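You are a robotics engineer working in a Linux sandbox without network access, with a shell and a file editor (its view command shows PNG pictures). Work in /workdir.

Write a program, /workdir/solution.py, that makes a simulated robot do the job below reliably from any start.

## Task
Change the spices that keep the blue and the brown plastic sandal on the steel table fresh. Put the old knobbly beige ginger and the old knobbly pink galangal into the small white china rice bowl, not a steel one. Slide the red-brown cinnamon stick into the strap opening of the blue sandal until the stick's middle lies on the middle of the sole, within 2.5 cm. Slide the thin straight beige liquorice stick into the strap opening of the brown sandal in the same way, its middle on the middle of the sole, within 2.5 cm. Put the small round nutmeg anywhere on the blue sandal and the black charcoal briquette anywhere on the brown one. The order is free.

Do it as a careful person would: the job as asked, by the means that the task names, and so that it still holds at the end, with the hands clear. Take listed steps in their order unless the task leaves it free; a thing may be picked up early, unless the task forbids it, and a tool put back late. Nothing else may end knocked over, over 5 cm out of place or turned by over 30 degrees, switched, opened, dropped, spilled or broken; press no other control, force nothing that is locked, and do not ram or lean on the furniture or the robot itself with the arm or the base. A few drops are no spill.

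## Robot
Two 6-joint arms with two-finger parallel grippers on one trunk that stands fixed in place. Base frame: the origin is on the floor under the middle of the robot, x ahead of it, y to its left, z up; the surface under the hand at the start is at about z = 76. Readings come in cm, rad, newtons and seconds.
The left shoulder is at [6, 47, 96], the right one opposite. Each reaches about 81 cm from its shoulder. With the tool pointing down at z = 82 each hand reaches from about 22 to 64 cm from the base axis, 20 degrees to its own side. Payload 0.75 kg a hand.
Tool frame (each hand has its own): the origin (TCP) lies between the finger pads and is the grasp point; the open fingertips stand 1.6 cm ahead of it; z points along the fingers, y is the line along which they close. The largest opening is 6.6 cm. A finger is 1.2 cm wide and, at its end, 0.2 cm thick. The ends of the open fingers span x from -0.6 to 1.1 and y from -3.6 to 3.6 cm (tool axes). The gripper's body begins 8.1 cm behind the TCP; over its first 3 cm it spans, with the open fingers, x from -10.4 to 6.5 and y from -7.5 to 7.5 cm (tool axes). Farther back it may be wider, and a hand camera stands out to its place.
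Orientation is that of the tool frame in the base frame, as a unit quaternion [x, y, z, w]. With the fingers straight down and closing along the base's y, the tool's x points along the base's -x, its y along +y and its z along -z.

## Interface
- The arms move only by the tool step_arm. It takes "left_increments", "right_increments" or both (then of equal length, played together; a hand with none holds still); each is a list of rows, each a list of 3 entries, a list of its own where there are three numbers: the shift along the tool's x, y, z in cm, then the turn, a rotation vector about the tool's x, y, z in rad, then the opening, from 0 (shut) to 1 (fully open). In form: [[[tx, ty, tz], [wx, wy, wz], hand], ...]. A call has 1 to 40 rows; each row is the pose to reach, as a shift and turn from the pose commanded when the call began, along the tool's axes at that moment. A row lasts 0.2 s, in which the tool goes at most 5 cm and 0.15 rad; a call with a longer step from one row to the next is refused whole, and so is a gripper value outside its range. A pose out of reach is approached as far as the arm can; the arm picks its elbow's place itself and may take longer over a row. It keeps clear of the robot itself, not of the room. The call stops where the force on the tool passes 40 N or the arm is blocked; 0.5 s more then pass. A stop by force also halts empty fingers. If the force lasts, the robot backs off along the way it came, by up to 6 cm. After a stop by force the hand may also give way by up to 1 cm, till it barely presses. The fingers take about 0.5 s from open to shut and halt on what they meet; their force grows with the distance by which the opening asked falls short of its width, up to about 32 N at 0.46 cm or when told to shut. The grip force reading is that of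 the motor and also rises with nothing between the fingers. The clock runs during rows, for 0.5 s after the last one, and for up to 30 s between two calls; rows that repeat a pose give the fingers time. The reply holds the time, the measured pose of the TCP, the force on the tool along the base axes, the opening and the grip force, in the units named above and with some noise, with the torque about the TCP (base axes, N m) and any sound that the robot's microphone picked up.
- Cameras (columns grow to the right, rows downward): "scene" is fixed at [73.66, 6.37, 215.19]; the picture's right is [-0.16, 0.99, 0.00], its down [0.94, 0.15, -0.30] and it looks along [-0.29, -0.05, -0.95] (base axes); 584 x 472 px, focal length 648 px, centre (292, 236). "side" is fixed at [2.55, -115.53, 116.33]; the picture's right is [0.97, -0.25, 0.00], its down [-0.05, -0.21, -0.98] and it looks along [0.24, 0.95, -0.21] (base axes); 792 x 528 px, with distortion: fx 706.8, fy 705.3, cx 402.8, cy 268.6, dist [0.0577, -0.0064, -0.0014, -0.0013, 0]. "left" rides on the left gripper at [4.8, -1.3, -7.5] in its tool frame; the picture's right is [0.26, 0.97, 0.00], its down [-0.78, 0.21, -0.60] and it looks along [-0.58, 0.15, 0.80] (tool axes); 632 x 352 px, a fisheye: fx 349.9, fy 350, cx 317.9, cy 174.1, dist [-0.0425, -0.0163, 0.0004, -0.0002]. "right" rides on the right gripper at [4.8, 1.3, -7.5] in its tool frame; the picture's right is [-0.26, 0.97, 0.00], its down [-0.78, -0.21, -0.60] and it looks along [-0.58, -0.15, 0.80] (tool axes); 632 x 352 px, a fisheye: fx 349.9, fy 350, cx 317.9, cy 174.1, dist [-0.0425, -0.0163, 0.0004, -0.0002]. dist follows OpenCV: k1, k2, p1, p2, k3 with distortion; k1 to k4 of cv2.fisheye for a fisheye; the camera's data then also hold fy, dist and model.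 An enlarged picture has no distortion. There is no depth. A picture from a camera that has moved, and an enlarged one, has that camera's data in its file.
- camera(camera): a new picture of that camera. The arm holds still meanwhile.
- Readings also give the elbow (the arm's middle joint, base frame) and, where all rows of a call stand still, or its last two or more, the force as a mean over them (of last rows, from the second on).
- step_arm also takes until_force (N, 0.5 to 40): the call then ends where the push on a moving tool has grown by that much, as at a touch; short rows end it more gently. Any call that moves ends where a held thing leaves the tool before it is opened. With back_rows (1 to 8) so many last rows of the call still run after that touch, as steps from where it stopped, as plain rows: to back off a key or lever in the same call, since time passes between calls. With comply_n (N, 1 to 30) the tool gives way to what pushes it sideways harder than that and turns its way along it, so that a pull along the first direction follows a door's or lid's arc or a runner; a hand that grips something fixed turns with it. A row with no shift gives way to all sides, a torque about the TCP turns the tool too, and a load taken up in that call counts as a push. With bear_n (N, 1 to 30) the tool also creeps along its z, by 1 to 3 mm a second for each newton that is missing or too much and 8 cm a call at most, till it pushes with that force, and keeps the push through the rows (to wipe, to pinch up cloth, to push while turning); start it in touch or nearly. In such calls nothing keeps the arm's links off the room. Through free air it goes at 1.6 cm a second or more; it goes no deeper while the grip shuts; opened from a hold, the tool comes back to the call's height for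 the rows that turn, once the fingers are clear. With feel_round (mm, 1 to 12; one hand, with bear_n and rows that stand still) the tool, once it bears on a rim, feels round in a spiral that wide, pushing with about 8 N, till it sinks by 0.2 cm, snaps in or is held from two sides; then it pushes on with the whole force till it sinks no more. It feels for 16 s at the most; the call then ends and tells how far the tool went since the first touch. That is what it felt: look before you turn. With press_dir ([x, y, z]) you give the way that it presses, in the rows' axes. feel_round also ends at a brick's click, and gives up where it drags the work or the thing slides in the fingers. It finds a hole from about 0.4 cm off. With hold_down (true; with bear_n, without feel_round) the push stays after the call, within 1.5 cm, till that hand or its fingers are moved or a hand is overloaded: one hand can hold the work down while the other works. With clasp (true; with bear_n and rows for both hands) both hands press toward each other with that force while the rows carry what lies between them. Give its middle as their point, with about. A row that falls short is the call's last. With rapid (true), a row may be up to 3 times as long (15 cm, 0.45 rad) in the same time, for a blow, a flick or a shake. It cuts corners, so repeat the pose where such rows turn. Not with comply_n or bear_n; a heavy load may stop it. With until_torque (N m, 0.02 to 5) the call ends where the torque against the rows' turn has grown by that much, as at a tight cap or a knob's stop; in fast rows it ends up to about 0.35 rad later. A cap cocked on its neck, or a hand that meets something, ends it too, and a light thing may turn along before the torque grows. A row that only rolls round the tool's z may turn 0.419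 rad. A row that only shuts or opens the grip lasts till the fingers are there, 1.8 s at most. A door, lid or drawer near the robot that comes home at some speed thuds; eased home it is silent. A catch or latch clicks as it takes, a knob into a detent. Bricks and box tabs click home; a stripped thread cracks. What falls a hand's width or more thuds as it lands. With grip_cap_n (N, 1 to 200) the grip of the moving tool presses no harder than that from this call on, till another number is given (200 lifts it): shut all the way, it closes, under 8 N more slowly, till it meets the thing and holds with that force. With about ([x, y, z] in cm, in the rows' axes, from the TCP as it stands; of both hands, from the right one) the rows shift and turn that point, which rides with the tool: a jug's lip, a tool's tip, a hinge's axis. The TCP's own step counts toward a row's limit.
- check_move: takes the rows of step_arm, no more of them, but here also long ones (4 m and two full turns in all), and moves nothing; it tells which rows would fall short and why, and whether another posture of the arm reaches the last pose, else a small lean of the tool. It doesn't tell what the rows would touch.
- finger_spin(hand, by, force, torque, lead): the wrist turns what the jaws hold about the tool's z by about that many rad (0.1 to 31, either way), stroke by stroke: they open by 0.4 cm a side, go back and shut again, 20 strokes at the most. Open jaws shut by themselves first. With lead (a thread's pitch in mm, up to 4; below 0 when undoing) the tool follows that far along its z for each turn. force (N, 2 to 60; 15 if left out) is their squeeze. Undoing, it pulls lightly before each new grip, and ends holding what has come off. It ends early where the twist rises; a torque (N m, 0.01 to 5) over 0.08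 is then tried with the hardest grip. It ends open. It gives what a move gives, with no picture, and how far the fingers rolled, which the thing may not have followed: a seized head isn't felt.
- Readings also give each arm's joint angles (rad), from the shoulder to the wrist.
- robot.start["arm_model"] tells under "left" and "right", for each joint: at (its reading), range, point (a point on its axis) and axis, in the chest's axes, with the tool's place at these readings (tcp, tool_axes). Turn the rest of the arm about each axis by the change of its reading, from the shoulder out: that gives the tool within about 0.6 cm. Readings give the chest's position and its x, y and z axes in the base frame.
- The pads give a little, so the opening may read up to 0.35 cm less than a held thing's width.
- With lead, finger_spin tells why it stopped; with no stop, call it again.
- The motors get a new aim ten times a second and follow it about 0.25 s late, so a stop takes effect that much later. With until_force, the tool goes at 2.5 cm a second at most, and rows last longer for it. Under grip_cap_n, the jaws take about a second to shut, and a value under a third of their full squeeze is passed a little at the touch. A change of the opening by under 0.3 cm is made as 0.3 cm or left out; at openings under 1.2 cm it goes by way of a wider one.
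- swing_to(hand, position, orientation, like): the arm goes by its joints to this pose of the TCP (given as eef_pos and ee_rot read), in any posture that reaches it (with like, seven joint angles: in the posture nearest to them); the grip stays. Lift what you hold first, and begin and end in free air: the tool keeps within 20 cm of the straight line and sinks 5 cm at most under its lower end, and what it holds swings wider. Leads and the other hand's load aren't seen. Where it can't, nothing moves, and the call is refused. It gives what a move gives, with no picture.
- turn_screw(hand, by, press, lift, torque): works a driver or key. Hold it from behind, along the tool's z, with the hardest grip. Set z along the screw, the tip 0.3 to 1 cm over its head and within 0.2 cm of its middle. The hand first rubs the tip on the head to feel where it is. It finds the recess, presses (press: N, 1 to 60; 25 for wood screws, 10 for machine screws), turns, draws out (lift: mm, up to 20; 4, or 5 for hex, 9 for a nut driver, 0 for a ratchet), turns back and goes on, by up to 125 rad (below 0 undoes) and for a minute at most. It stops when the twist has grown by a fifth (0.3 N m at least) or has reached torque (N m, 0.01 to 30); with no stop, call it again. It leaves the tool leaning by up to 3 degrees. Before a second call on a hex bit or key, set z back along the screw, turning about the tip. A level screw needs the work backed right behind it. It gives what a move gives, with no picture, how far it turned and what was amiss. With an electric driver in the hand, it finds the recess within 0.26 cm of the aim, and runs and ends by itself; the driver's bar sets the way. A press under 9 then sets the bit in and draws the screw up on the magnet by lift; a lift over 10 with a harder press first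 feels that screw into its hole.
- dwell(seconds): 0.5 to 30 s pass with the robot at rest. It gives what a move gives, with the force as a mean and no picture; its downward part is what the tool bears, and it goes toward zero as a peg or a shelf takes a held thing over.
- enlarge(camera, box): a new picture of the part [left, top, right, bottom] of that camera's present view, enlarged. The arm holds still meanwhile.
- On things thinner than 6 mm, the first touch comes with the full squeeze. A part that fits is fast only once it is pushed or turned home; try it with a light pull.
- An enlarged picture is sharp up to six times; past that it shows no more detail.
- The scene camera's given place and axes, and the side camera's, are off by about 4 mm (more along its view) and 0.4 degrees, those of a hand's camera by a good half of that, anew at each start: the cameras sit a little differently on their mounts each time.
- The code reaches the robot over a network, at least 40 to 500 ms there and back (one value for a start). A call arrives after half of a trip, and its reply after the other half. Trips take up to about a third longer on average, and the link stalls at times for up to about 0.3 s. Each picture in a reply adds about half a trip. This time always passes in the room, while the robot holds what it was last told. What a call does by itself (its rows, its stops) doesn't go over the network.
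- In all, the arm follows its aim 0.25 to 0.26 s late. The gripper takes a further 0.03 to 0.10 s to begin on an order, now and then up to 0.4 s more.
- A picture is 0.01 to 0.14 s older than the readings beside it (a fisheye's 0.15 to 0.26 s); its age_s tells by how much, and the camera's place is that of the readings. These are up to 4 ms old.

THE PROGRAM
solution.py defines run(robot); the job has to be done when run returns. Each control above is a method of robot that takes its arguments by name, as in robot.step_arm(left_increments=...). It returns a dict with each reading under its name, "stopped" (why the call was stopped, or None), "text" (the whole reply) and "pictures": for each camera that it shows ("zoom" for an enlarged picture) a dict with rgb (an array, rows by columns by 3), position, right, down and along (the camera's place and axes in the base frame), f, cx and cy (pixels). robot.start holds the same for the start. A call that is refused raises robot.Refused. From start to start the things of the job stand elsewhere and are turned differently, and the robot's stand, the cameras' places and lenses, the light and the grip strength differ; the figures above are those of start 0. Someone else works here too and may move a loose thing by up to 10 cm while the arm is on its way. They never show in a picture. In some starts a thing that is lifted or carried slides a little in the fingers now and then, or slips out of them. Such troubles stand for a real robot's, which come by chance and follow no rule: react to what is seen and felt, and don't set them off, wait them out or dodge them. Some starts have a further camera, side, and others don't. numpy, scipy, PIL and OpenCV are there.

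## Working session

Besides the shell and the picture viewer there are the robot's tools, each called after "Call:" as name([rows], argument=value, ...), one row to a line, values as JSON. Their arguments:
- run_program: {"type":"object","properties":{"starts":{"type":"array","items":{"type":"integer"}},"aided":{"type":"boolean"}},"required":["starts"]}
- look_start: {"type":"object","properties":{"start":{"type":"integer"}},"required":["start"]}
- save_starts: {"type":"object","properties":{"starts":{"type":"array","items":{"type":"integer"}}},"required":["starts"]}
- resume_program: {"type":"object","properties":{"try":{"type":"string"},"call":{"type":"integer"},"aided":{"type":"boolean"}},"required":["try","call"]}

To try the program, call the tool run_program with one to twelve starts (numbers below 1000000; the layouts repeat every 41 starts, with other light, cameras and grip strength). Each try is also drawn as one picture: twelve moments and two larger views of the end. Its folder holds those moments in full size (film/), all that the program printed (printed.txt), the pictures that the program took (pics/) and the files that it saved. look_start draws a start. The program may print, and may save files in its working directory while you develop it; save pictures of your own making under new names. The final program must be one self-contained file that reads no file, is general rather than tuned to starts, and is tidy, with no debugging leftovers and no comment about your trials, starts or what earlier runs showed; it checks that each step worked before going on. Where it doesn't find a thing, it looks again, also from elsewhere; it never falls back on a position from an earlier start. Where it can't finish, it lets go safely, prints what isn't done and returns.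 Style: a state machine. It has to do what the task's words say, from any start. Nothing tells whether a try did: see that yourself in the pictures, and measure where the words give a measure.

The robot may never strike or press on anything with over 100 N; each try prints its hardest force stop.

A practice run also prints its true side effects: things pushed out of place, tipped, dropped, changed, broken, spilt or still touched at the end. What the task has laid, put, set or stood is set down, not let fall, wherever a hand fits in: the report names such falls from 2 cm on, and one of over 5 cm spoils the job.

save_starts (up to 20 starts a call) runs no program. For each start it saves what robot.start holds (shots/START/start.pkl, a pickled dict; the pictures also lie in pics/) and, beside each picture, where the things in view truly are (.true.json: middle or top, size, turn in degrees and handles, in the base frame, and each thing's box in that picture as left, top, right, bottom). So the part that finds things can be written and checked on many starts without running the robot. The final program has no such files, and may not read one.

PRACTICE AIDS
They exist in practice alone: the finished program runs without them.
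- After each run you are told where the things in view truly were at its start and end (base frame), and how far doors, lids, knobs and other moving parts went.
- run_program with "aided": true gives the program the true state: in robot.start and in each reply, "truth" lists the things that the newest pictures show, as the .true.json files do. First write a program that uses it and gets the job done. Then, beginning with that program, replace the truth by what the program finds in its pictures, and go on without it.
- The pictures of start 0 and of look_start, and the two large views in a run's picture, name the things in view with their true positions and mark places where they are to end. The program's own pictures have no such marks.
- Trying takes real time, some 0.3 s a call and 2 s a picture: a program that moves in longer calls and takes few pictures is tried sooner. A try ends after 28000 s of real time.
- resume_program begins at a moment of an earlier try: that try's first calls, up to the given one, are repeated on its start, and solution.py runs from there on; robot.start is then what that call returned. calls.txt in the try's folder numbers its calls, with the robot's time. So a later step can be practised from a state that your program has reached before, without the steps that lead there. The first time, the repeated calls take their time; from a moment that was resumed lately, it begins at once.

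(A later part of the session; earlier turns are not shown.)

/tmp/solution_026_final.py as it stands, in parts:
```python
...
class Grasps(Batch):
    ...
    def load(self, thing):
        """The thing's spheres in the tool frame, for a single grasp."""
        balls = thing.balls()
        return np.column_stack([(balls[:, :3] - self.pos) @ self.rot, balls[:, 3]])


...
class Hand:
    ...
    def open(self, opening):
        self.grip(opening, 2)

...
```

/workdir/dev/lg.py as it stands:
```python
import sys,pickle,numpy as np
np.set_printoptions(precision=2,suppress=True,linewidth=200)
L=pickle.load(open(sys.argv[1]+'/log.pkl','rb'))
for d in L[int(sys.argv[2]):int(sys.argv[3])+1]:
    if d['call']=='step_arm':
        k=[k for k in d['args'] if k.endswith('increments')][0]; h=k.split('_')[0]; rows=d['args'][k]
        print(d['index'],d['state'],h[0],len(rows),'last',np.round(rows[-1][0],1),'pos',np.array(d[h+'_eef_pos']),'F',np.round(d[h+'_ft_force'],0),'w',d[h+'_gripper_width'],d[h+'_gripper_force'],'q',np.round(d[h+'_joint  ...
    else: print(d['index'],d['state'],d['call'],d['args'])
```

```bash
cd /workdir; python3 dev/sm.py runs/028_start36; head -30 runs/028_start36/states.txt; python3 dev/lg.py runs/028_start36 19 76 | cut -c1-220
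```

```text
028_start36 scals | 19 gal:l7.1 aigs | 42 gal:l8.6 aig!LETGOs | 60 gal:l9.7 aigckps | 86 gin:l3.2 aigckps | 109 liq:l7.1 aigckps | 142 cin:r0.4 aigckps | 168 nut:r0.0 aigckps | 195 cha:l1.3 aigckps | 225 cha:FINISHED 
    moved: 
    sticks [[-1.0, 0.0], [0.3, 0.6]] belief [[-1.0, -0.0], [0.2, 0.7]] on sole [-3.6, -3.3] bowl [0.7, 1.7]
6 t9 cpu0.3 START->SURVEY None r [ 24.1 -42.9 103.1] w6.59
7 t9 cpu11.0 SURVEY->CALIBRATE None r [ 24.1 -42.9 103.1] w6.59
18 t62 cpu6.0 CALIBRATE->SURVEY None r [ 24.1 -42.9 102.9] w6.59
19 t62 cpu0.5 SURVEY->CHOOSE None r [ 24.1 -42.9 102.9] w6.59
19 t62 cpu2.0 CHOOSE->APPROACH galangal l [ 24.1  42.9 103. ] w6.59 cost 7.1 stop False
21 t74 cpu0.1 APPROACH->AIM galangal l [62.1 10.3 85.1] w5.70
23 t74 cpu0.9 AIM->GRASP galangal l [61.9 10.4 85. ] w5.70
39 t111 cpu0.1 GRASP->WITHDRAW galangal l [63.2  9.9 86.8] w5.74
41 t118 cpu0.1 WITHDRAW->SURVEY galangal l [ 23.9  42.9 102.6] w5.74
42 t118 cpu0.6 SURVEY->CHOOSE galangal l [ 23.9  42.9 102.6] w5.74
42 t118 cpu2.7 CHOOSE->APPROACH galangal l [ 23.9  42.9 102.6] w5.74 cost 8.6 stop False
44 t134 cpu0.1 APPROACH->AIM galangal l [61.7 10.6 85.1] w6.03
46 t134 cpu1.3 AIM->GRASP galangal l [61.5 10.6 85.2] w6.03
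51 t146 cpu0.0 GRASP->None galangal l [64.6  8.8 82.3] w6.03
52 t147 cpu0.0 LET_GO->WITHDRAW galangal l [64.6  8.8 82.5] w6.03
59 t168 cpu0.3 WITHDRAW->SURVEY galangal l [ 24.1  42.9 102.4] w6.03
60 t168 cpu0.6 SURVEY->CHOOSE galangal l [ 24.1  42.9 102.4] w6.03
60 t168 cpu2.7 CHOOSE->APPROACH galangal l [ 24.1  42.9 102.4] w6.03 cost 9.7 stop False
63 t181 cpu0.2 APPROACH->AIM galangal l [61.2 10.3 85.4] w5.37
65 t181 cpu1.0 AIM->GRASP galangal l [61.3 10.4 85.4] w5.37
72 t199 cpu0.0 GRASP->CARRY galangal l [61.7 10.1 85.7] w2.18
74 t208 cpu0.1 CARRY->CHECK_GOAL galangal l [33.1 22.5 88. ] w2.18
76 t208 cpu0.7 CHECK_GOAL->PLACE galangal l [33.2 22.4 88.1] w2.18
82 t222 cpu0.0 PLACE->CONFIRM galangal l [32.7 22.5 87.8] w4.48
83 t222 cpu0.1 CONFIRM->WITHDRAW galangal l [32.7 22.5 87.8] w4.48
85 t228 cpu0.1 WITHDRAW->SURVEY galangal l [ 24.   43.  102.9] w4.48
86 t228 cpu0.5 SURVEY->CHOOSE galangal l [ 24.   43.  102.9] w4.48
86 t228 cpu0.1 CHOOSE->APPROACH ginger l [ 24.   43.  102.9] w4.48 cost 3.2 stop False
88 t240 cpu0.1 APPROACH->AIM ginger l [46.7 -6.3 85. ] w5.77
90 t240 cpu1.0 AIM->GRASP ginger l [46.4 -6.4 85. ] w5.77
19 SURVEY camera {'camera': 'scene'}
20 APPROACH l 29 last [ 10.9 -49.6  16.9] pos [61.98 10.18 84.87] F [ 7. -4.  6.] w 5.7 0.0 q [ 0.63  0.91  0.94 -0.23  0.73  0.65] 
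21 APPROACH l 7 last [-2.2 -0.7 -2.6] pos [61.87 10.18 84.99] F [ 28. -20.  -5.] w 5.7 0.1 q [ 0.63  0.9   0.96 -0.25  0.72  0.67] 
22 AIM camera {'camera': 'left'}
23 AIM camera {'camera': 'scene'}
24 GRASP l 16 last [2.  0.9 7.8] pos [64.88  9.03 80.36] F [-12.   8.   6.] w 5.7 0.0 q [ 0.6   1.14  0.63 -0.15  0.8   0.53] 
25 GRASP l 7 last [-2.5 -0.8 -2.5] pos [65.    9.1  80.51] F [ 14. -10.  -6.] w 5.7 0.0 q [ 0.6   1.15  0.62 -0.15  0.8   0.53] 
26 GRASP l 2 last [-0.1 -0.4 -0.4] pos [64.97  8.82 80.99] F [ 22. -14.  -8.] w 5.7 0.0 q [ 0.61  1.14  0.62 -0.15  0.8   0.53] 
27 GRASP l 4 last [1.1 0.8 1.3] pos [64.86  8.78 80.72] F [-10.   6.   0.] w 5.7 0.1 q [ 0.61  1.14  0.63 -0.14  0.79  0.53] stopped in row 3 (left hand): the force on the tool passed i
28 GRASP l 3 last [-1.3  0.1 -0.8] pos [65.16  9.06 80.93] F [-12.   8.  -5.] w 5.7 0.1 q [ 0.6   1.14  0.63 -0.16  0.79  0.53] 
29 GRASP l 3 last [ 0.2 -0.3  0.2] pos [65.36  8.84 81.51] F [-21.  13.  -1.] w 5.7 0.0 q [ 0.6   1.14  0.61 -0.16  0.8   0.53] 
30 GRASP l 4 last [0.5 0.2 0.3] pos [65.21  8.97 80.99] F [ 22. -15.  -1.] w 5.7 0.1 q [ 0.6   1.14  0.63 -0.16  0.78  0.54] 
31 GRASP l 4 last [-1.5 -0.4 -1.4] pos [65.15  8.91 81.22] F [ 19. -15.   0.] w 5.7 0.0 q [ 0.6   1.13  0.63 -0.16  0.78  0.53] stopped in row 4 (left hand): the force on the tool passed i
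32 GRASP l 3 last [-1.1 -0.3 -0.9] pos [65.48  8.86 81.85] F [ 0.  1. -1.] w 5.7 0.1 q [ 0.6   1.13  0.61 -0.17  0.8   0.54] 
33 GRASP l 4 last [0. 0. 0.] pos [65.5  8.8 82. ] F [-4.  3. -1.] w 0.0 0.1 q [ 0.6   1.13  0.61 -0.17  0.79  0.54] 
34 GRASP l 2 last [0. 0. 0.] pos [65.53  8.83 81.96] F [ 19. -13.   1.] w 5.74 0.0 q [ 0.6   1.13  0.61 -0.17  0.79  0.54] 
35 GRASP l 22 last [-1.9 -0.7 -7.1] pos [65.39  8.64 84.69] F [-27.  19.  -1.] w 5.74 0.0 q [ 0.6   1.08  0.63 -0.15  0.81  0.54] stopped in row 14 (left hand): the force on the tool passed 
36 GRASP l 10 last [-0.8 -0.3 -5.3] pos [64.93  8.98 84.55] F [-28.  19.   3.] w 5.74 0.0 q [ 0.61  1.05  0.68 -0.16  0.8   0.54] stopped in row 6 (left hand): the force on the tool passed i
37 GRASP l 9 last [-1.3 -0.4 -5.1] pos [64.66  9.18 84.94] F [-28.  18.   2.] w 5.74 0.1 q [ 0.6   1.02  0.74 -0.16  0.76  0.55] stopped in row 6 (left hand): the force on the tool passed i
38 GRASP l 8 last [-1.3 -0.6 -4.6] pos [64.08  9.26 85.77] F [-29.  20.   0.] w 5.74 0.0 q [ 0.61  0.98  0.78 -0.15  0.77  0.54] stopped in row 7 (left hand): the force on the tool passed i
39 GRASP l 7 last [-1.3 -0.4 -3.6] pos [63.13  9.83 86.64] F [ 30. -21.  -3.] w 5.74 0.0 q [ 0.61  0.92  0.86 -0.18  0.76  0.56] 
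40 WITHDRAW l 27 last [ 26.2  22.3 -40.9] pos [ 23.82  42.99 102.64] F [ 9. -3.  7.] w 5.74 0.1 q [ 0.24 -0.58  2.21 -0.02  1.52  1.31] 
41 WITHDRAW swing_to {'hand': 'left', 'position': [23.651292651151238, 43.02477674858891, 102.85504511260208], 'like': [0.23879337671442766, -0.5924190245959144, 0.0, 2.2087847886038845, -0.015780117464204945, 1.52836862
42 SURVEY camera {'camera': 'scene'}
43 APPROACH l 25 last [  7.1 -16.1  -5.6] pos [ 34.01  29.15 107.8 ] F [-10.   8.  -8.] w 6.03 0.1 q [ 0.57 -0.2   1.74 -0.01  1.43 -0.85] 
44 APPROACH l 24 last [-19.4  21.1  28.1] pos [61.66 10.49 85.09] F [-26.  17.   2.] w 6.03 0.1 q [ 0.61  0.94  0.85 -0.14  0.86 -2.7 ] 
45 AIM camera {'camera': 'left'}
46 AIM camera {'camera': 'scene'}
47 GRASP l 12 last [-0.6 -0.1  5.9] pos [63.96  9.34 79.98] F [-10.   6.   5.] w 6.03 0.0 q [ 0.6   1.17  0.57 -0.12  0.91 -2.72] 
48 GRASP l 3 last [ 0.2  0.5 -0.2] pos [64.06  9.16 80.05] F [-31.  22.   2.] w 6.03 0.1 q [ 0.61  1.18  0.54 -0.12  0.92 -2.72] 
49 GRASP l 4 last [ 1.4  0.  -1.3] pos [64.36  8.91 80.74] F [ 2. -3.  0.] w 6.03 0.1 q [ 0.6   1.19  0.51 -0.12  0.93 -2.73] 
50 GRASP l 6 last [ 1.3  0.6 -1.4] pos [64.47  8.77 80.73] F [ 0. -1.  0.] w 6.03 0.0 q [ 0.6   1.18  0.51 -0.11  0.92 -2.73] stopped in row 5 (left hand): the force on the tool passed i
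51 GRASP l 5 last [ 2.7  0.7 -3.2] pos [64.73  8.68 82.18] F [-3.  3. -8.] w 6.03 0.1 q [ 0.61  1.16  0.52 -0.12  0.92 -2.73] 
52 LET_GO l 2 last [0. 0. 0.] pos [64.77  8.61 82.42] F [ 8. -4. -8.] w 6.03 0.0 q [ 0.61  1.16  0.52 -0.12  0.92 -2.73] 
53 WITHDRAW l 30 last [  2.5  -3.5 -37.5] pos [64.82  8.48 84.17] F [-32.  21.   0.] w 6.03 0.0 q [ 0.61  1.12  0.55 -0.12  0.9  -2.72] stopped in row 3 (left hand): the force on the tool passed i
54 WITHDRAW l 30 last [  2.8  -3.3 -37. ] pos [64.3   8.74 84.26] F [-30.  21.  -0.] w 6.03 0.1 q [ 0.61  1.08  0.62 -0.13  0.88 -2.72] stopped in row 5 (left hand): the force on the tool passed i
55 WITHDRAW l 30 last [  2.8  -3.6 -37.5] pos [63.95  9.07 84.5 ] F [-30.  20.   1.] w 6.03 0.1 q [ 0.61  1.05  0.67 -0.12  0.86 -2.72] stopped in row 4 (left hand): the force on the tool passed i
56 WITHDRAW l 29 last [  2.8  -3.3 -37.1] pos [63.25  9.38 85.79] F [-28.  19.  -1.] w 6.03 0.0 q [ 0.61  0.99  0.75 -0.12  0.85 -2.71] stopped in row 4 (left hand): the force on the tool passed i
57 WITHDRAW l 29 last [  2.6  -3.5 -36.4] pos [ 49.17  20.32 115.87] F [14. -9.  6.] w 6.03 0.0 q [ 0.63  0.21  1.07 -0.2   1.34 -0.19] 
58 WITHDRAW l 28 last [35.7 -3.8 -3.8] pos [ 24.23  42.8  102.51] F [ 9. -4.  7.] w 6.03 0.1 q [ 0.23 -0.56  2.2  -0.    1.51  1.31] 
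59 WITHDRAW swing_to {'hand': 'left', 'position': [24.355248201012774, 42.80385618265121, 102.85210766060642], 'like': [0.23093231364185313, -0.5652876018329748, 0.0, 2.1920257488206585, -0.0059527781270373534, 1.5187974
60 SURVEY camera {'camera': 'scene'}
61 APPROACH l 27 last [ 11.3 -48.3  16.8] pos [61.24 10.07 85.18] F [ 4. -2.  7.] w 5.37 0.1 q [ 0.64  0.89  0.96 -0.27  0.74  0.91] 
62 APPROACH l 6 last [-1.8 -0.7 -2.1] pos [61.18 10.2  84.93] F [ 26. -22.  -5.] w 5.37 0.1 q [ 0.64  0.89  0.98 -0.26  0.73  0.9 ] 
63 APPROACH l 3 last [-0.6 -0.3 -0.4] pos [61.36 10.17 85.28] F [-7.  4. -8.] w 5.37 0.1 q [ 0.64  0.89  0.97 -0.26  0.74  0.89] 
64 AIM camera {'camera': 'left'}
65 AIM camera {'camera': 'scene'}
66 GRASP l 13 last [2.5 1.3 7.3] pos [63.78  9.43 80.64] F [-26.  19.   5.] w 5.37 0.1 q [ 0.62  1.08  0.75 -0.23  0.76  0.83] 
67 GRASP l 2 last [-0.1 -0.6 -0.2] pos [63.87  9.05 80.95] F [-27.  20.   4.] w 5.37 0.1 q [ 0.62  1.08  0.73 -0.22  0.77  0.84] 
68 GRASP l 3 last [0.  0.4 0.4] pos [64.23  9.13 81.01] F [ 2. -1.  6.] w 5.37 0.1 q [ 0.62  1.09  0.73 -0.23  0.75  0.83] 
69 GRASP l 2 last [ 0.3 -0.1 -0. ] pos [64.08  9.08 80.8 ] F [-11.   9.   5.] w 5.37 0.0 q [ 0.62  1.09  0.74 -0.23  0.75  0.84] 
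70 GRASP l 3 last [ 0.  -0.1  0.2] pos [64.    9.12 80.37] F [-15.  12.   4.] w 5.37 0.0 q [ 0.62  1.09  0.73 -0.23  0.75  0.84] 
71 GRASP l 4 last [0. 0. 0.] pos [64.04  8.99 80.26] F [-20.  15.   4.] w 2.18 11.9 q [ 0.62  1.09  0.74 -0.23  0.74  0.84] 
72 GRASP l 15 last [-2.6 -1.3 -7.9] pos [61.82  9.86 85.71] F [ 28. -20.  -5.] w 2.18 12.2 q [ 0.64  0.89  0.95 -0.24  0.72  0.86] 
73 CARRY l 35 last [ 21.8  12.8 -18.6] pos [33.48 22.35 88.32] F [ 4. -5.  6.] w 2.18 11.8 q [ 0.76  0.39  1.68 -0.06  1.4   2.68] 
74 CARRY l 2 last [-0.2  0.2  0.1] pos [33.26 22.49 88.19] F [ 4. -2.  3.] w 2.18 12.2 q [ 0.77  0.39  1.68 -0.06  1.4   2.68] 
75 CHECK_GOAL camera {'camera': 'left'}
76 CHECK_GOAL camera {'camera': 'scene'}
```

```bash
cd /workdir; cp dev/solution_026_final.py solution.py; ls dev; cat dev/fake.py; cat dev/vt.py; ls shots | wc -l; nproc
```

```text
a2.py
build.sh
ca.py
cmp.sh
col.py
data.py
e1.py
e2.py
e3.py
ex.py
explib.py
fake.py
faults.py
fb.py
fp.py
geo.py
gl.py
hard.py
hb.py
hc.py
hq.py
inhand.py
lg.py
lim.py
m.py
mont.py
ov.py
ov2.py
ph.py
pv.py
rp.py
rv.py
s20.py
sa.py
sb.py
sh.py
shim.py
sm.py
solution_026_final.py
sq.py
st.py
sub.py
sv.py
tp.py
truth_eyes.py
vr.py
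vt.py
"""A kinematic stand-in for the robot with a crude renderer, to catch plain coding errors.
usage: fake.py start [move=name:dx:dy@state#count] [slip=name] [hide=name]"""
import sys,os,pickle,json
sys.path.insert(0,'/workdir/dev'); sys.path.insert(0,'/workdir')
import numpy as np, geo, cv2, solution as S
from solution import *
from scipy.spatial.transform import Rotation as R
import vt
COL={'blue sandal':(40,80,150),'brown sandal':(110,75,55),'ginger':(190,150,85),'liquorice':(190,160,95),'galangal':(190,120,90),'cinnamon':(140,70,40),'nutmeg':(130,100,70),'charcoal':(40,40,40),'bowl':(225,220,205)}
OPT=dict(a.split('=') for a in sys.argv[2:])
class Fake:
    class Refused(Exception): pass
    def __init__(s,i):
        s.start,T,s.hub=vt.shot(i); s.T={n:Thing(**vars(t)) for n,t in T.items()}; s.r={k:v for k,v in s.start.items() if k!='pictures'}
        s.arm={h:S.Arm(h,s.start) for h in('left','right')}; s.q={h:geo.qof(s.start,h) for h in s.arm}
        s.cmd={h:s.arm[h].pose(s.q[h]) for h in s.arm}; s.held={h:None for h in s.arm}; s.t=0; s.mount={}; s.n=0
        for h in s.arm:
            p=s.start['pictures'][h]; pos,rot=s.arm[h].pose(s.q[h]); s.mount[h]=((p['position']-pos)@rot,rot.T@np.column_stack([p['right'],p['down'],p['along']]))
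    def render(s,cam,box=None):
        p=dict(s.start['pictures'][cam]); p.pop('model',None)
        if box: k=3; p.update(f=p['f']*k,cx=(p['cx']-box[0])*k,cy=(p['cy']-box[1])*k)
        if cam!='scene':
            pos,rot=s.arm[cam].pose(s.q[cam]); A=rot@s.mount[cam][1]; p.update(position=pos+rot@s.mount[cam][0],right=A[:,0],down=A[:,1],along=A[:,2],f=300)
        v=View(p); img=np.full(v.rgb.shape,(170,168,162),np.uint8); L=[]
        def put(h,c): img[v.cover([h])>0]=c
        for h in machine_hulls(PRESS,s.hub,0)[:1]: put(h,(40,130,50))
        for h in machine_hulls(SHAVER,s.hub+SHAVER_FROM_WHEEL,0)[:1]: put(h,(40,90,150))
        for n in SANDALS+('bowl',)+tuple(GOAL):
            if OPT.get('hide')==n and cam=='scene' and not s.n: continue
            put(hull_of(s.T[n]),COL[n])
            if n=='bowl': put(circle(24)*2.3+(*s.T[n].xy,76.6),(250,250,245))
            if n=='liquorice' or n=='cinnamon':
                for m in SANDALS: t=s.T[m]; put(STRAP@turn(2,t.yaw).T+(t.x,t.y,0),np.array(COL[m])*.8)
        for h in machine_hulls(PRESS,s.hub,0)[1:-1]: put(h,(40,130,50))
        for h in machine_hulls(SHAVER,s.hub+SHAVER_FROM_WHEEL,0)[1:]: put(h,(40,90,150))
        rim=np.roll(circle(48),2,1)*17+(*s.hub,WHEEL_HEIGHT)
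        for a,b in zip(rim,np.roll(rim,1,0)): put(globes([a,b],1.0),(40,130,50))
        for h,a in s.arm.items():
            for hh in arm_hulls(a,s.q[h],s.r[h+'_gripper_width'],None,h!=cam): c=hh.mean(0); put(c+(hh-c)*.85,(50,50,50))
        p['rgb']=img; return p
    def camera(s,camera): return {'pictures':{camera:s.render(camera)}}
    def enlarge(s,camera,box): return {'pictures':{'zoom':s.render(camera,box)}}
    def swing_to(s,hand,position,orientation,like):
        s.cmd[hand]=(np.array(position),R.from_quat(orientation).as_matrix()); return dict(s.r)
    def step_arm(s,grip_cap_n=None,**k):
        (key,rows),=k.items(); h=key.split('_')[0]; p0,R0=s.cmd[h]; pp,Rp=p0,R0; assert 1<=len(rows)<=40
        st=sys._getframe(); state=None
        while st:
            if 'state' in st.f_locals and isinstance(st.f_locals['state'],State): state=st.f_locals['state'].name; job=st.f_locals['self']
            st=st.f_back
        if 'move' in OPT:
            n,dx,dy,when,who=OPT['move'].replace('_',' ').split(':')
            if state==when and job.name==who: t=s.T[n]; s.T[n]=replace(t,x=t.x+float(dx),y=t.y+float(dy)); del OPT['move']
        for d,w,g in rows:
            p,Q=p0+R0@d,R0@R.from_rotvec(w).as_matrix()
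            if np.linalg.norm(p-pp)>5 or R.from_matrix(Rp.T@Q).magnitude()>0.15: raise s.Refused('long')
            pp,Rp=p,Q; qc=s.arm[h].solve(p,Q)[0]; lo,hi=np.radians([[-.1,-2.5,-.9,-.2,-.3,-.2],[.1,-.3,.1,.2,.1,.2]])
            s.q[h]=qc-np.clip(qc-s.q[h],lo,hi); s.t+=.2
        s.cmd[h]=(p,Q); p,Q=s.arm[h].pose(s.q[h]); s.t+=.6; stopped=None
        if g==0 and not s.held[h]:
            t=min((s.T[n] for n in GOAL),key=lambda t:norm(t.centre-p))
            if norm(t.centre-p)<4.5: s.held[h]=(t.name,Q.T@(t.centre-p),Q.T@turn(2,t.yaw)); s.n+=t.name==OPT.get('hide')
        if s.held[h]:
            n,o,M=s.held[h]; c=p+Q@o; t=s.T[n]=replace(s.T[n],x=c[0],y=c[1],yaw=np.arctan2((Q@M)[1,0],(Q@M)[0,0]),floor=c[2]-s.T[n].shape.height/2)
            if OPT.get('slip')==n and state=='GRASP' and c[2]>80: del OPT['slip']; stopped='the held thing left the tool'; s.T[n]=t=replace(t,x=t.x-6,y=t.y+3,fallen=n=='charcoal')
            if OPT.get('bump')==n and state=='CARRY': del OPT['bump']; stopped='blocked'; s.cmd[h]=(p,Q)
            elif g>0 or stopped: s.held[h]=None; s.T[n]=replace(t,floor=floor_under(t,s.T.values()))
            if stopped: s.cmd[h]=(p,Q)
        s.r[h+'_gripper_width']=SHAPES[s.held[h][0]].width if s.held[h] else g*6.6
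        s.r[h+'_joint angles']=np.insert(s.q[h],2,0); s.r['clock']=s.t
        return dict(s.r,stopped=stopped)
d='/tmp/fk%s'%sys.argv[1]; os.makedirs(d,exist_ok=True); os.chdir(d); F=Fake(int(sys.argv[1])); S.run(F)
print({n:bool(in_place(F.T[n],F.T,2.5)) for n in GOAL})
"""Vision test helpers."""
import sys,time,pickle,glob,os
sys.path.insert(0,'/workdir/dev')
exec(''.join(open(f).read() for f in sorted(glob.glob(os.environ.get('SRC','/workdir/src')+'/p[1-6]*.py'))))
import geo, data
np.set_printoptions(precision=2,suppress=True,linewidth=200)
NAMES={'ginger piece':'ginger','galangal piece':'galangal','cinnamon piece':'cinnamon','liquorice piece':'liquorice','nutmeg':'nutmeg','charcoal briquette':'charcoal','green-flowered rice bowl':'bowl'}
def take(T,lst):
    sand=[];hub=None
    for t in lst:
        x,y,_=t['centre']
        if t['name'] in NAMES: n=NAMES[t['name']]; T[n]=Thing(n,x,y,np.radians(t['yaw']),t['foot_top_z'][0],n=='charcoal' and t['tilt']>45)
        if t['name']=='plastic sandal': sand.append(t)
        if t['name']=='sugar cane press wheel': hub=np.array([t['pivot'][0],t['pivot'][1]-1.2])
    first=not all(s in T for s in SANDALS)
    key=[(n,T[r if first else n].xy) for n,r in zip(SANDALS,('ginger','galangal'))]
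    for t in sand:
        n=min(key,key=lambda k:norm(k[1]-t['centre'][:2]))[0]; T[n]=Thing(n,*t['centre'][:2],np.radians(t['yaw']))
    return hub
def shot(i):
    L={}
    for c in('scene','side','left','right'):
        for t in geo.truth(i,c): L[(t['name'],tuple(t['centre']))]=t
    T={}; hub=take(T,L.values()); return geo.load(i),T,hub
def draw(view,things,img=None,col=(0,255,0),k=1):
    img=cv2.resize(np.uint8(view.rgb[:,:,::-1]*255),None,fx=k,fy=k,interpolation=cv2.INTER_CUBIC) if img is None else img
    for t in things:
        p,_=view.outline(hull_of(t),80); uv=(view.pixels(view.local(p))+.5)*k-.5
        cv2.polylines(img,[np.int32(np.clip(uv,-3e3,3e3)*16)],True,col,1,cv2.LINE_AA,4)
        if t.name in SANDALS:
            cv2.circle(img,tuple(int(v) for v in np.clip(view.pixels(view.local(np.append(t.to_world(11),SOLE)))*k,-3e3,3e3)),3,col,-1)
    return img
def tile(ims,cols,out,sc=1):
    ims=[cv2.resize(i,None,fx=sc,fy=sc,interpolation=cv2.INTER_AREA) if sc!=1 else i for i in ims]
    h=max(i.shape[0] for i in ims); w=max(i.shape[1] for i in ims); M=np.zeros(((len(ims)+cols-1)//cols*h,cols*w,3),np.uint8)
    for k,i in enumerate(ims): M[k//cols*h:k//cols*h+i.shape[0],k%cols*w:k%cols*w+i.shape[1]]=i if i.ndim==3 else i[...,None]
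    cv2.imwrite(out,M)
108
2
```

```bash
cd /workdir; cat dev/tp.py; cat dev/hard.py; ls shots | sort -n | tr '\n' ' '; cat > dev/el.py <<'E'
"""Grasp and place outcome against the elbow's reading, over logged runs."""
import pickle,glob,sys,numpy as np
rows=[]
for f in sorted(glob.glob('/workdir/runs/*/log.pkl')):
    if int(f.split('/')[-2][:3])<12: continue
    L=pickle.load(open(f,'rb')); seg=[];cur=None
    for d in L:
        if d.get('state') in('GRASP','PLACE','SHOVE'):
            if cur is None or cur[0]!=d['state']: cur=[d['state'],d['name'],[],None]; seg.append(cur)
            cur[2].append(d)
        else:
            if cur: cur[3]=d.get('state')
            cur=None
    for st,n,ds,nx in seg:
        ds=[d for d in ds if d['call']=='step_arm']
        if not ds: continue
        h=[k for k in ds[0]['args'] if k.endswith('increments')][0].split('_')[0]
        e=min(d[h+'_joint angles'][3] for d in ds); s=sum('force' in (d['stopped'] or '') for d in ds)
        rows.append((e,f.split('/')[-2],st,n,s,len(ds),nx))
rows.sort()
for r in rows:
    if r[0]<0.95: print('%.2f'%r[0],*r[1:])
print(len(rows))
E
python3 dev/el.py
```

```text
import sys,time,pickle,json
exec(open('/workdir/src/p1_core.py').read()+open('/workdir/src/p2_space.py').read()+open('/workdir/src/p3_plan.py').read())
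sys.path.insert(0,'/workdir/dev')
from geo import load, truth
np.set_printoptions(precision=2,suppress=True,linewidth=200)
NAMES={'ginger piece':'ginger','galangal piece':'galangal','cinnamon piece':'cinnamon','liquorice piece':'liquorice','nutmeg':'nutmeg','charcoal briquette':'charcoal','green-flowered rice bowl':'bowl'}
def true_things(i):
    L={}
    for c in('scene','side','left','right'):
        for t in truth(i,c): L[(t['name'],tuple(t['centre']))]=t
    T={};sand=[]
    for t in L.values():
        x,y,_=t['centre']
        if t['name'] in NAMES: T[NAMES[t['name']]]=Thing(NAMES[t['name']],x,y,np.radians(t['yaw']),t['foot_top_z'][0])
        if t['name']=='plastic sandal': sand.append(t)
        if t['name']=='sugar cane press wheel': hub=np.array([t['pivot'][0],t['pivot'][1]-1.2])
    for n,r in(('blue sandal','ginger'),('brown sandal','galangal')):
        t=min(sand,key=lambda t:norm(T[r].xy-t['centre'][:2])); T[n]=Thing(n,*t['centre'][:2],np.radians(t['yaw']))
    return T,hub
def park(arm):
    rot=turn(2,-arm.sign*np.radians(60))@FINGERS_DOWN
    return arm.solve(np.array([24,-arm.sign*43,103.]),rot)[0]
def way(a,w,hub):
    p=a.pose(w)[0]; e=p[:,0]-hub[0]+35; far=np.minimum(norm(p-p[0]),norm(p-p[-1]))>10
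    L=norm(np.diff(p,axis=0)).sum()
    return ''.join([' e%.0f'%e[far].min() if far.any() and e[far].min()<4 else '',' z%.0f'%(p[:,2].max()-TABLE) if p[:,2].max()>TABLE+18 else '',' L%.0f'%L if L>1.6*norm(p[0]-p[-1])+20 else ''])
if __name__=='__main__':
  for i in map(int,sys.argv[1:]):
    s=load(i); arms=[Arm(h,s) for h in('left','right')]; T,hub=true_things(i)
    t0=time.time(); fixed=Space(hub[0]-35); fixed.add_machine(PRESS,hub); fixed.add_machine(SHAVER,hub+(-3,-59.3)); fixed.add_machine({'boxes':[PLATFORM]},(0,0))
    base={}
    for a,b in(arms,arms[::-1]):
        sp=copy.deepcopy(fixed); sp.add_arm(b,park(b)); base[a.name]=sp
    out=[]
    for n in GOAL:
        for k in range(3):
            spaces={}
            for a in arms:
                sp=copy.deepcopy(base[a.name])
                for m,t in T.items():
                    if m!=n and not(m in ROOTS and in_bowl(t,T['bowl'])): sp.add_thing(t)
                spaces[a.name]=sp
            P=Planner(arms,spaces,T).plan(T[n])
            if P is None: out.append(n[:3]+':NONE'); break
            g=P.grasp; a=P.arm; sp=spaces[a.name]; r0=g.route(T[n]); r1=P.place.route(T[n],g)
            q0=a.solve(*r0)[0]; q1=a.solve(*r1)[0]
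            w=Wayfinder(sp,a,g.opening).find(park(a),q0[-1]); w2=Wayfinder(sp,a,T[n].shape.width,g.load(T[n])).find(q0[-1],q1[-1])
            room=min(sp.clearance(a,q0,g.opening,None,T[n].floor).min(),sp.clearance(a,q1,release_opening(T[n]),None,P.place.floor).min())
            Q=P.place.rot; c=P.place.pos
            out.append('%s:%s%.1f/t%d/%.1f%s'%(n[:3],a.name[0],P.cost,np.degrees(np.arccos(-r0[1][0,2,2])),room,('' if w is not None else ' NOWAY1')+(' NOWAY2' if w2 is None else way(a,w2,hub))))
            T[n]=replace(T[n],x=c[0],y=c[1],yaw=np.arctan2(Q[1,0],Q[0,0]),floor=P.place.floor)
            if not P.is_stop: break
    print(i,' '.join(out),'%.0fs'%(time.time()-t0),flush=True)
import sys; sys.path.insert(0,'/workdir/dev')
from tp import *
def setup(i,skip):
    s=load(i); arms=[Arm(h,s) for h in('left','right')]; T,hub=true_things(i)
    sp=Space(hub[0]-35); sp.add_machine(PRESS,hub); sp.add_machine(SHAVER,hub+(-3,-59.3))
    for m,t in T.items():
        if m not in skip: sp.add_thing(t)
    return arms,T,hub,sp
tilt,az,spin=combinations(np.radians(np.arange(0,86,5)),np.radians(np.arange(-180,180,7.5)),np.radians(np.arange(0,360,7.5)))
R=turn(2,az)@turn(1,-tilt)@FINGERS_DOWN@turn(2,spin)
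def scan(i,n,skip,pt,axis,opening,floor,s0):
    arms,T,hub,sp=setup(i,skip)
    P=pt(T); a=axis(T)
    pos=P-apply(R,(0.25,0,s0)); pos[:,2]=np.maximum(pos[:,2],floor+tip_depth(R,opening))
    print(i,n,P,'hub',hub,'axis',np.degrees(np.arctan2(a[1],a[0])).round())
    for arm in arms:
        q,ok=arm.solve(pos,R); idx=np.where(ok)[0]
        if not len(idx): print('   ',arm.name,'out of reach'); continue
        room=sp.clearance(arm,q[idx],opening,None,floor)
        y=R[idx,:,1]; mis=np.degrees(np.arcsin(np.abs(y@a))); roll=np.degrees(np.arcsin(np.abs(y[:,2])))
        o=[]
        for mm,rr in((8,8),(30,8),(45,8),(90,8),(15,16),(30,16),(10,36),(25,36),(10,55),(25,55)):
            m=(mis<=mm)&(roll<=rr)
            if m.any():
                k=np.where(m)[0][np.argmax(room[m])]; o.append('m%d r%d: %.1f(t%d a%d)'%(mm,rr,room[k],np.degrees(tilt[idx[k]]),np.degrees(az[idx[k]])))
        print('   ',arm.name,' | '.join(o))
for i in (5,9,12): scan(i,'gal',['galangal'],lambda T:T['galangal'].centre,lambda T:T['galangal'].axis,4.2,SOLE,0.7)
scan(14,'gin',['ginger'],lambda T:T['ginger'].centre,lambda T:T['ginger'].axis,4.8,SOLE,0.7)
for i,s in((5,'brown'),(6,'brown'),(9,'brown'),(12,'brown'),(14,'blue')):
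    scan(i,'stick',['galangal','ginger','charcoal'],lambda T:np.r_[T[s+' sandal'].to_world(-3.2),SOLE+.5],lambda T:T[s+' sandal'].axis,2.0,SOLE,1.25)
for i in(20,22):
  for h in(2.6,0): scan(i,'cha%d'%h,['charcoal','galangal'],lambda T:T['charcoal'].centre+(0,0,h),lambda T:UP,5.4,TABLE,0.7)
0 1 2 3 4 5 6 7 8 9 10 11 12 13 14 15 16 17 18 19 20 21 22 23 24 25 26 27 28 29 30 31 32 33 34 35 83 84 85 86 87 88 89 90 91 92 93 94 95 97 98 99 100 101 102 103 104 105 106 107 108 109 110 111 112 113 114 115 116 123 124 125 126 127 128 129 130 131 132 133 134 135 136 137 138 139 140 141 142 143 144 145 146 147 148 149 150 151 152 153 154 156 157 158 164 165 166 167 0.45 012_start12 GRASP galangal 0 9 CARRY
0.45 016_start9 SHOVE brown sandal 6 12 WITHDRAW
0.49 018_start28 PLACE liquorice 0 6 CONFIRM
0.51 028_start36 GRASP galangal 1 5 LET_GO
0.52 014_start20 GRASP galangal 1 5 LET_GO
0.55 012_start12 PLACE liquorice 0 7 CONFIRM
0.60 013_start13 GRASP galangal 3 10 CARRY
0.60 014_start20 GRASP galangal 2 8 WITHDRAW
0.60 017_start9 SHOVE brown sandal 6 14 WITHDRAW
0.61 019_start44 GRASP charcoal 0 8 CARRY
0.61 019_start53 PLACE liquorice 0 12 CONFIRM
0.61 028_start36 GRASP galangal 6 16 WITHDRAW
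0.61 019_start53 GRASP galangal 0 6 CARRY
0.64 019_start28 PLACE liquorice 0 7 CONFIRM
0.65 018_start28 GRASP liquorice 0 10 None
0.65 012_start6 GRASP galangal 0 8 CARRY
0.66 018_start28 GRASP galangal 0 10 WITHDRAW
0.66 028_start36 PLACE liquorice 4 12 CONFIRM
0.67 013_start7 GRASP ginger 0 6 CARRY
0.67 014_start16 GRASP ginger 0 8 CARRY
0.67 013_start13 GRASP galangal 0 8 WITHDRAW
0.68 012_start6 PLACE liquorice 0 10 CONFIRM
0.68 019_start13 GRASP galangal 0 9 CARRY
0.69 017_start28 GRASP galangal 0 6 CARRY
0.69 019_start28 GRASP galangal 0 8 CARRY
0.69 014_start24 GRASP ginger 0 5 CARRY
0.69 017_start27 PLACE liquorice 0 7 CONFIRM
0.70 015_start9 PLACE liquorice 0 8 CONFIRM
0.70 017_start29 PLACE liquorice 0 9 CONFIRM
0.70 025_start98 GRASP ginger 0 6 CARRY
0.71 018_start27 GRASP galangal 0 7 CARRY
0.71 014_start21 PLACE galangal 0 6 CONFIRM
0.71 017_start27 GRASP galangal 0 7 CARRY
0.72 014_start20 PLACE ginger 0 7 CONFIRM
0.72 014_start23 PLACE ginger 0 5 CONFIRM
0.72 017_start28 PLACE liquorice 0 11 CONFIRM
0.72 019_start53 GRASP ginger 0 9 CARRY
0.72 013_start7 PLACE liquorice 0 9 CONFIRM
0.72 018_start2 GRASP liquorice 0 9 CARRY
0.73 016_start9 GRASP liquorice 0 9 CARRY
0.73 019_start53 PLACE charcoal 0 8 CONFIRM
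0.73 028_start36 GRASP galangal 0 7 CARRY
0.73 014_start21 PLACE ginger 0 7 CONFIRM
0.73 025_start98 PLACE cinnamon 0 12 CONFIRM
0.73 014_start16 PLACE cinnamon 0 12 CONFIRM
0.73 017_start29 GRASP liquorice 0 7 CARRY
0.73 017_start9 GRASP galangal 0 9 CARRY
0.74 017_start25 PLACE cinnamon 0 7 CONFIRM
0.74 025_start156 PLACE liquorice 0 10 CONFIRM
0.74 012_start26 GRASP ginger 0 6 CARRY
0.74 012_start26 PLACE liquorice 0 9 CONFIRM
0.74 014_start22 PLACE nutmeg 0 8 CONFIRM
0.74 015_start9 SHOVE brown sandal 0 8 WITHDRAW
0.75 014_start20 PLACE liquorice 0 9 CONFIRM
0.75 015_start9 SHOVE brown sandal 0 7 WITHDRAW
0.75 025_start156 PLACE cinnamon 0 8 CONFIRM
0.76 012_start14 PLACE cinnamon 0 11 CONFIRM
0.76 017_start30 PLACE cinnamon 0 9 CONFIRM
0.76 025_start144 PLACE galangal 0 8 CONFIRM
0.76 012_start26 PLACE ginger 0 8 CONFIRM
0.76 014_start21 GRASP galangal 0 8 CARRY
0.77 018_start28 GRASP galangal 0 7 CARRY
0.77 012_start6 PLACE charcoal 0 9 CONFIRM
0.77 013_start19 PLACE liquorice 0 3 LET_GO
0.77 018_start28 PLACE charcoal 0 8 CONFIRM
0.77 013_start18 PLACE liquorice 0 7 CONFIRM
0.77 025_start144 GRASP galangal 0 9 CARRY
0.77 025_start33 PLACE liquorice 0 6 CONFIRM
0.77 025_start98 PLACE liquorice 0 8 CONFIRM
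0.78 016_start9 GRASP galangal 0 9 WITHDRAW
0.78 019_start44 PLACE liquorice 0 10 CONFIRM
0.78 019_start71 PLACE cinnamon 0 10 CONFIRM
0.78 017_start9 SHOVE brown sandal 0 6 WITHDRAW
0.78 019_start13 PLACE charcoal 0 10 CONFIRM
0.78 028_start36 GRASP ginger 0 5 CARRY
0.78 017_start29 GRASP ginger 0 5 CARRY
0.78 025_start98 GRASP galangal 0 8 LET_GO
0.79 013_start18 GRASP galangal 0 8 CARRY
0.79 014_start16 GRASP galangal 0 6 CARRY
0.79 025_start98 GRASP galangal 0 8 CARRY
0.79 018_start27 GRASP charcoal 0 5 CARRY
0.79 013_start10 GRASP galangal 0 8 CARRY
0.79 013_start10 PLACE liquorice 0 10 CONFIRM
0.79 016_start9 SHOVE brown sandal 0 7 WITHDRAW
0.79 015_start9 SHOVE brown sandal 0 10 WITHDRAW
0.79 013_start13 PLACE charcoal 0 8 CONFIRM
0.79 015_start9 SHOVE brown sandal 0 9 WITHDRAW
0.80 013_start13 PLACE liquorice 0 10 CONFIRM
0.80 025_start144 PLACE ginger 0 6 CONFIRM
0.80 025_start156 GRASP charcoal 0 6 WITHDRAW
0.80 014_start16 GRASP ginger 0 8 CARRY
0.80 012_start14 GRASP ginger 0 6 CARRY
0.80 019_start71 GRASP ginger 0 6 CARRY
0.81 012_start12 PLACE charcoal 0 9 CONFIRM
0.81 019_start13 PLACE liquorice 0 8 CONFIRM
0.81 014_start23 PLACE liquorice 0 9 CONFIRM
0.81 017_start30 PLACE nutmeg 0 9 CONFIRM
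0.81 015_start9 SHOVE brown sandal 0 11 WITHDRAW
0.81 019_start71 PLACE nutmeg 0 9 CONFIRM
0.82 017_start29 PLACE cinnamon 0 10 CONFIRM
0.82 017_start9 GRASP charcoal 0 6 CARRY
0.82 025_start98 GRASP ginger 0 5 CARRY
0.82 012_start14 GRASP galangal 0 6 CARRY
0.82 014_start24 GRASP liquorice 0 6 CARRY
0.82 014_start24 PLACE cinnamon 0 8 CONFIRM
0.82 014_start21 PLACE liquorice 0 10 CONFIRM
0.83 014_start16 GRASP galangal 0 8 CARRY
0.83 015_start9 SHOVE brown sandal 0 10 WITHDRAW
0.83 017_start29 GRASP galangal 0 8 CARRY
0.83 019_start28 PLACE charcoal 0 11 CONFIRM
0.83 025_start156 GRASP ginger 0 8 CARRY
0.83 025_start33 GRASP charcoal 0 5 CARRY
0.83 013_start7 GRASP charcoal 0 6 CARRY
0.83 015_start9 SHOVE brown sandal 0 7 WITHDRAW
0.83 015_start9 SHOVE brown sandal 0 9 WITHDRAW
0.83 017_start25 PLACE nutmeg 0 10 CONFIRM
0.83 012_start26 GRASP charcoal 0 6 CARRY
0.83 013_start13 GRASP ginger 0 10 WITHDRAW
0.83 025_start33 GRASP galangal 0 8 CARRY
0.83 017_start30 GRASP ginger 0 8 CARRY
0.83 017_start9 PLACE liquorice 0 11 CONFIRM
0.84 019_start71 PLACE galangal 0 5 CONFIRM
0.84 025_start156 PLACE nutmeg 0 10 CONFIRM
0.84 018_start27 GRASP liquorice 0 9 CARRY
0.84 019_start13 GRASP ginger 0 8 CARRY
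0.84 018_start2 PLACE liquorice 0 9 CONFIRM
0.84 014_start20 GRASP liquorice 0 6 CARRY
0.84 017_start27 GRASP liquorice 0 12 CARRY
0.85 017_start30 PLACE galangal 0 5 CONFIRM
0.85 017_start28 PLACE charcoal 0 9 CONFIRM
0.85 014_start24 PLACE nutmeg 0 8 CONFIRM
0.85 017_start27 GRASP ginger 0 8 LET_GO
0.85 017_start30 GRASP charcoal 0 6 CARRY
0.85 014_start16 PLACE liquorice 0 7 CONFIRM
0.85 017_start29 GRASP nutmeg 0 5 CARRY
0.86 012_start14 PLACE liquorice 0 8 CONFIRM
0.86 025_start33 PLACE nutmeg 0 9 CONFIRM
0.86 017_start29 PLACE nutmeg 0 7 CONFIRM
0.86 025_start33 GRASP ginger 0 8 CARRY
0.86 025_start33 GRASP liquorice 0 10 CARRY
0.86 016_start9 GRASP charcoal 0 5 CARRY
0.86 017_start27 GRASP ginger 0 6 CARRY
0.86 028_start36 PLACE charcoal 0 10 CONFIRM
0.87 019_start71 GRASP charcoal 0 7 CARRY
0.87 018_start27 PLACE liquorice 0 8 CONFIRM
0.87 025_start144 PLACE liquorice 0 11 CONFIRM
0.87 013_start8 PLACE galangal 0 8 CONFIRM
0.87 013_start18 PLACE nutmeg 0 10 CONFIRM
0.87 014_start20 GRASP galangal 0 7 CARRY
0.87 019_start44 GRASP galangal 0 6 CARRY
0.87 025_start156 GRASP liquorice 0 7 CARRY
0.87 025_start33 PLACE cinnamon 0 9 CONFIRM
0.87 012_start26 PLACE cinnamon 0 9 CONFIRM
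0.87 012_start6 PLACE ginger 0 6 CONFIRM
0.87 017_start28 PLACE cinnamon 0 7 CONFIRM
0.88 015_start9 SHOVE brown sandal 0 12 WITHDRAW
0.88 015_start9 SHOVE brown sandal 0 11 WITHDRAW
0.88 017_start25 PLACE liquorice 0 10 CONFIRM
0.88 017_start29 PLACE charcoal 0 10 CONFIRM
0.89 015_start9 SHOVE brown sandal 0 9 WITHDRAW
0.89 018_start2 PLACE nutmeg 0 7 CONFIRM
0.89 013_start10 PLACE charcoal 0 11 CONFIRM
0.89 025_start33 GRASP ginger 0 8 CARRY
0.89 018_start2 PLACE liquorice 0 7 CONFIRM
0.89 012_start14 PLACE charcoal 0 8 CONFIRM
0.89 017_start25 GRASP galangal 0 8 CARRY
0.89 015_start9 SHOVE brown sandal 0 8 WITHDRAW
0.89 015_start9 SHOVE brown sandal 0 11 WITHDRAW
0.89 018_start27 GRASP ginger 0 7 CARRY
0.90 013_start13 GRASP ginger 0 5 CARRY
0.90 012_start12 GRASP ginger 0 9 CARRY
0.90 025_start98 GRASP galangal 0 8 CARRY
0.90 012_start6 GRASP ginger 0 5 CARRY
0.91 017_start30 GRASP galangal 0 6 CARRY
0.91 014_start22 GRASP ginger 0 5 CARRY
0.91 018_start2 GRASP ginger 0 8 CARRY
0.91 018_start28 PLACE liquorice 0 7 CONFIRM
0.91 017_start25 GRASP ginger 0 8 CARRY
0.91 019_start41 GRASP ginger 0 7 CARRY
0.91 014_start20 GRASP galangal 0 8 WITHDRAW
0.91 015_start9 SHOVE brown sandal 0 7 WITHDRAW
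0.91 019_start28 PLACE cinnamon 0 7 CONFIRM
0.91 019_start71 GRASP galangal 0 5 CARRY
0.92 012_start26 GRASP galangal 0 7 CARRY
0.92 014_start23 GRASP galangal 0 5 CARRY
0.92 015_start9 SHOVE brown sandal 0 11 WITHDRAW
0.92 019_start44 GRASP ginger 0 5 CARRY
0.92 014_start23 GRASP charcoal 0 7 CARRY
0.92 019_start53 PLACE nutmeg 0 7 CONFIRM
0.92 025_start98 PLACE charcoal 0 9 CONFIRM
0.93 013_start19 GRASP ginger 0 5 CARRY
0.93 018_start2 PLACE cinnamon 0 9 CONFIRM
0.93 019_start41 PLACE liquorice 0 7 CONFIRM
0.93 012_start14 GRASP ginger 0 6 CARRY
0.93 014_start16 PLACE charcoal 0 9 CONFIRM
0.93 014_start23 GRASP liquorice 0 6 CARRY
0.93 012_start12 PLACE nutmeg 0 7 CONFIRM
0.93 014_start24 PLACE ginger 0 6 CONFIRM
0.93 013_start10 GRASP ginger 0 8 CARRY
0.93 019_start41 GRASP galangal 0 6 CARRY
0.94 019_start13 PLACE cinnamon 0 10 CONFIRM
0.94 012_start6 PLACE cinnamon 0 7 CONFIRM
0.94 019_start41 PLACE cinnamon 0 10 CONFIRM
0.94 013_start10 PLACE cinnamon 0 8 CONFIRM
0.94 019_start53 GRASP liquorice 0 7 CARRY
0.95 014_start22 GRASP liquorice 0 6 CARRY
0.95 013_start13 PLACE cinnamon 0 8 CONFIRM
0.95 013_start19 GRASP galangal 0 5 CARRY
0.95 012_start6 GRASP ginger 0 8 CARRY
538
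```

Call:
save_starts(starts=[36,37,38,39,40])

```text
shots/36: start.pkl, pics/000_scene.true.json, pics/000_right.true.json, pics/000_left.true.json, pics/000_side.true.json
shots/37: start.pkl, pics/000_scene.true.json, pics/000_right.true.json, pics/000_left.true.json, pics/000_side.true.json
shots/38: start.pkl, pics/000_scene.true.json, pics/000_right.true.json, pics/000_left.true.json, pics/000_side.true.json
shots/39: start.pkl, pics/000_scene.true.json, pics/000_right.true.json, pics/000_left.true.json, pics/000_side.true.json
shots/40: start.pkl, pics/000_scene.true.json, pics/000_right.true.json, pics/000_left.true.json, pics/000_side.true.json
```

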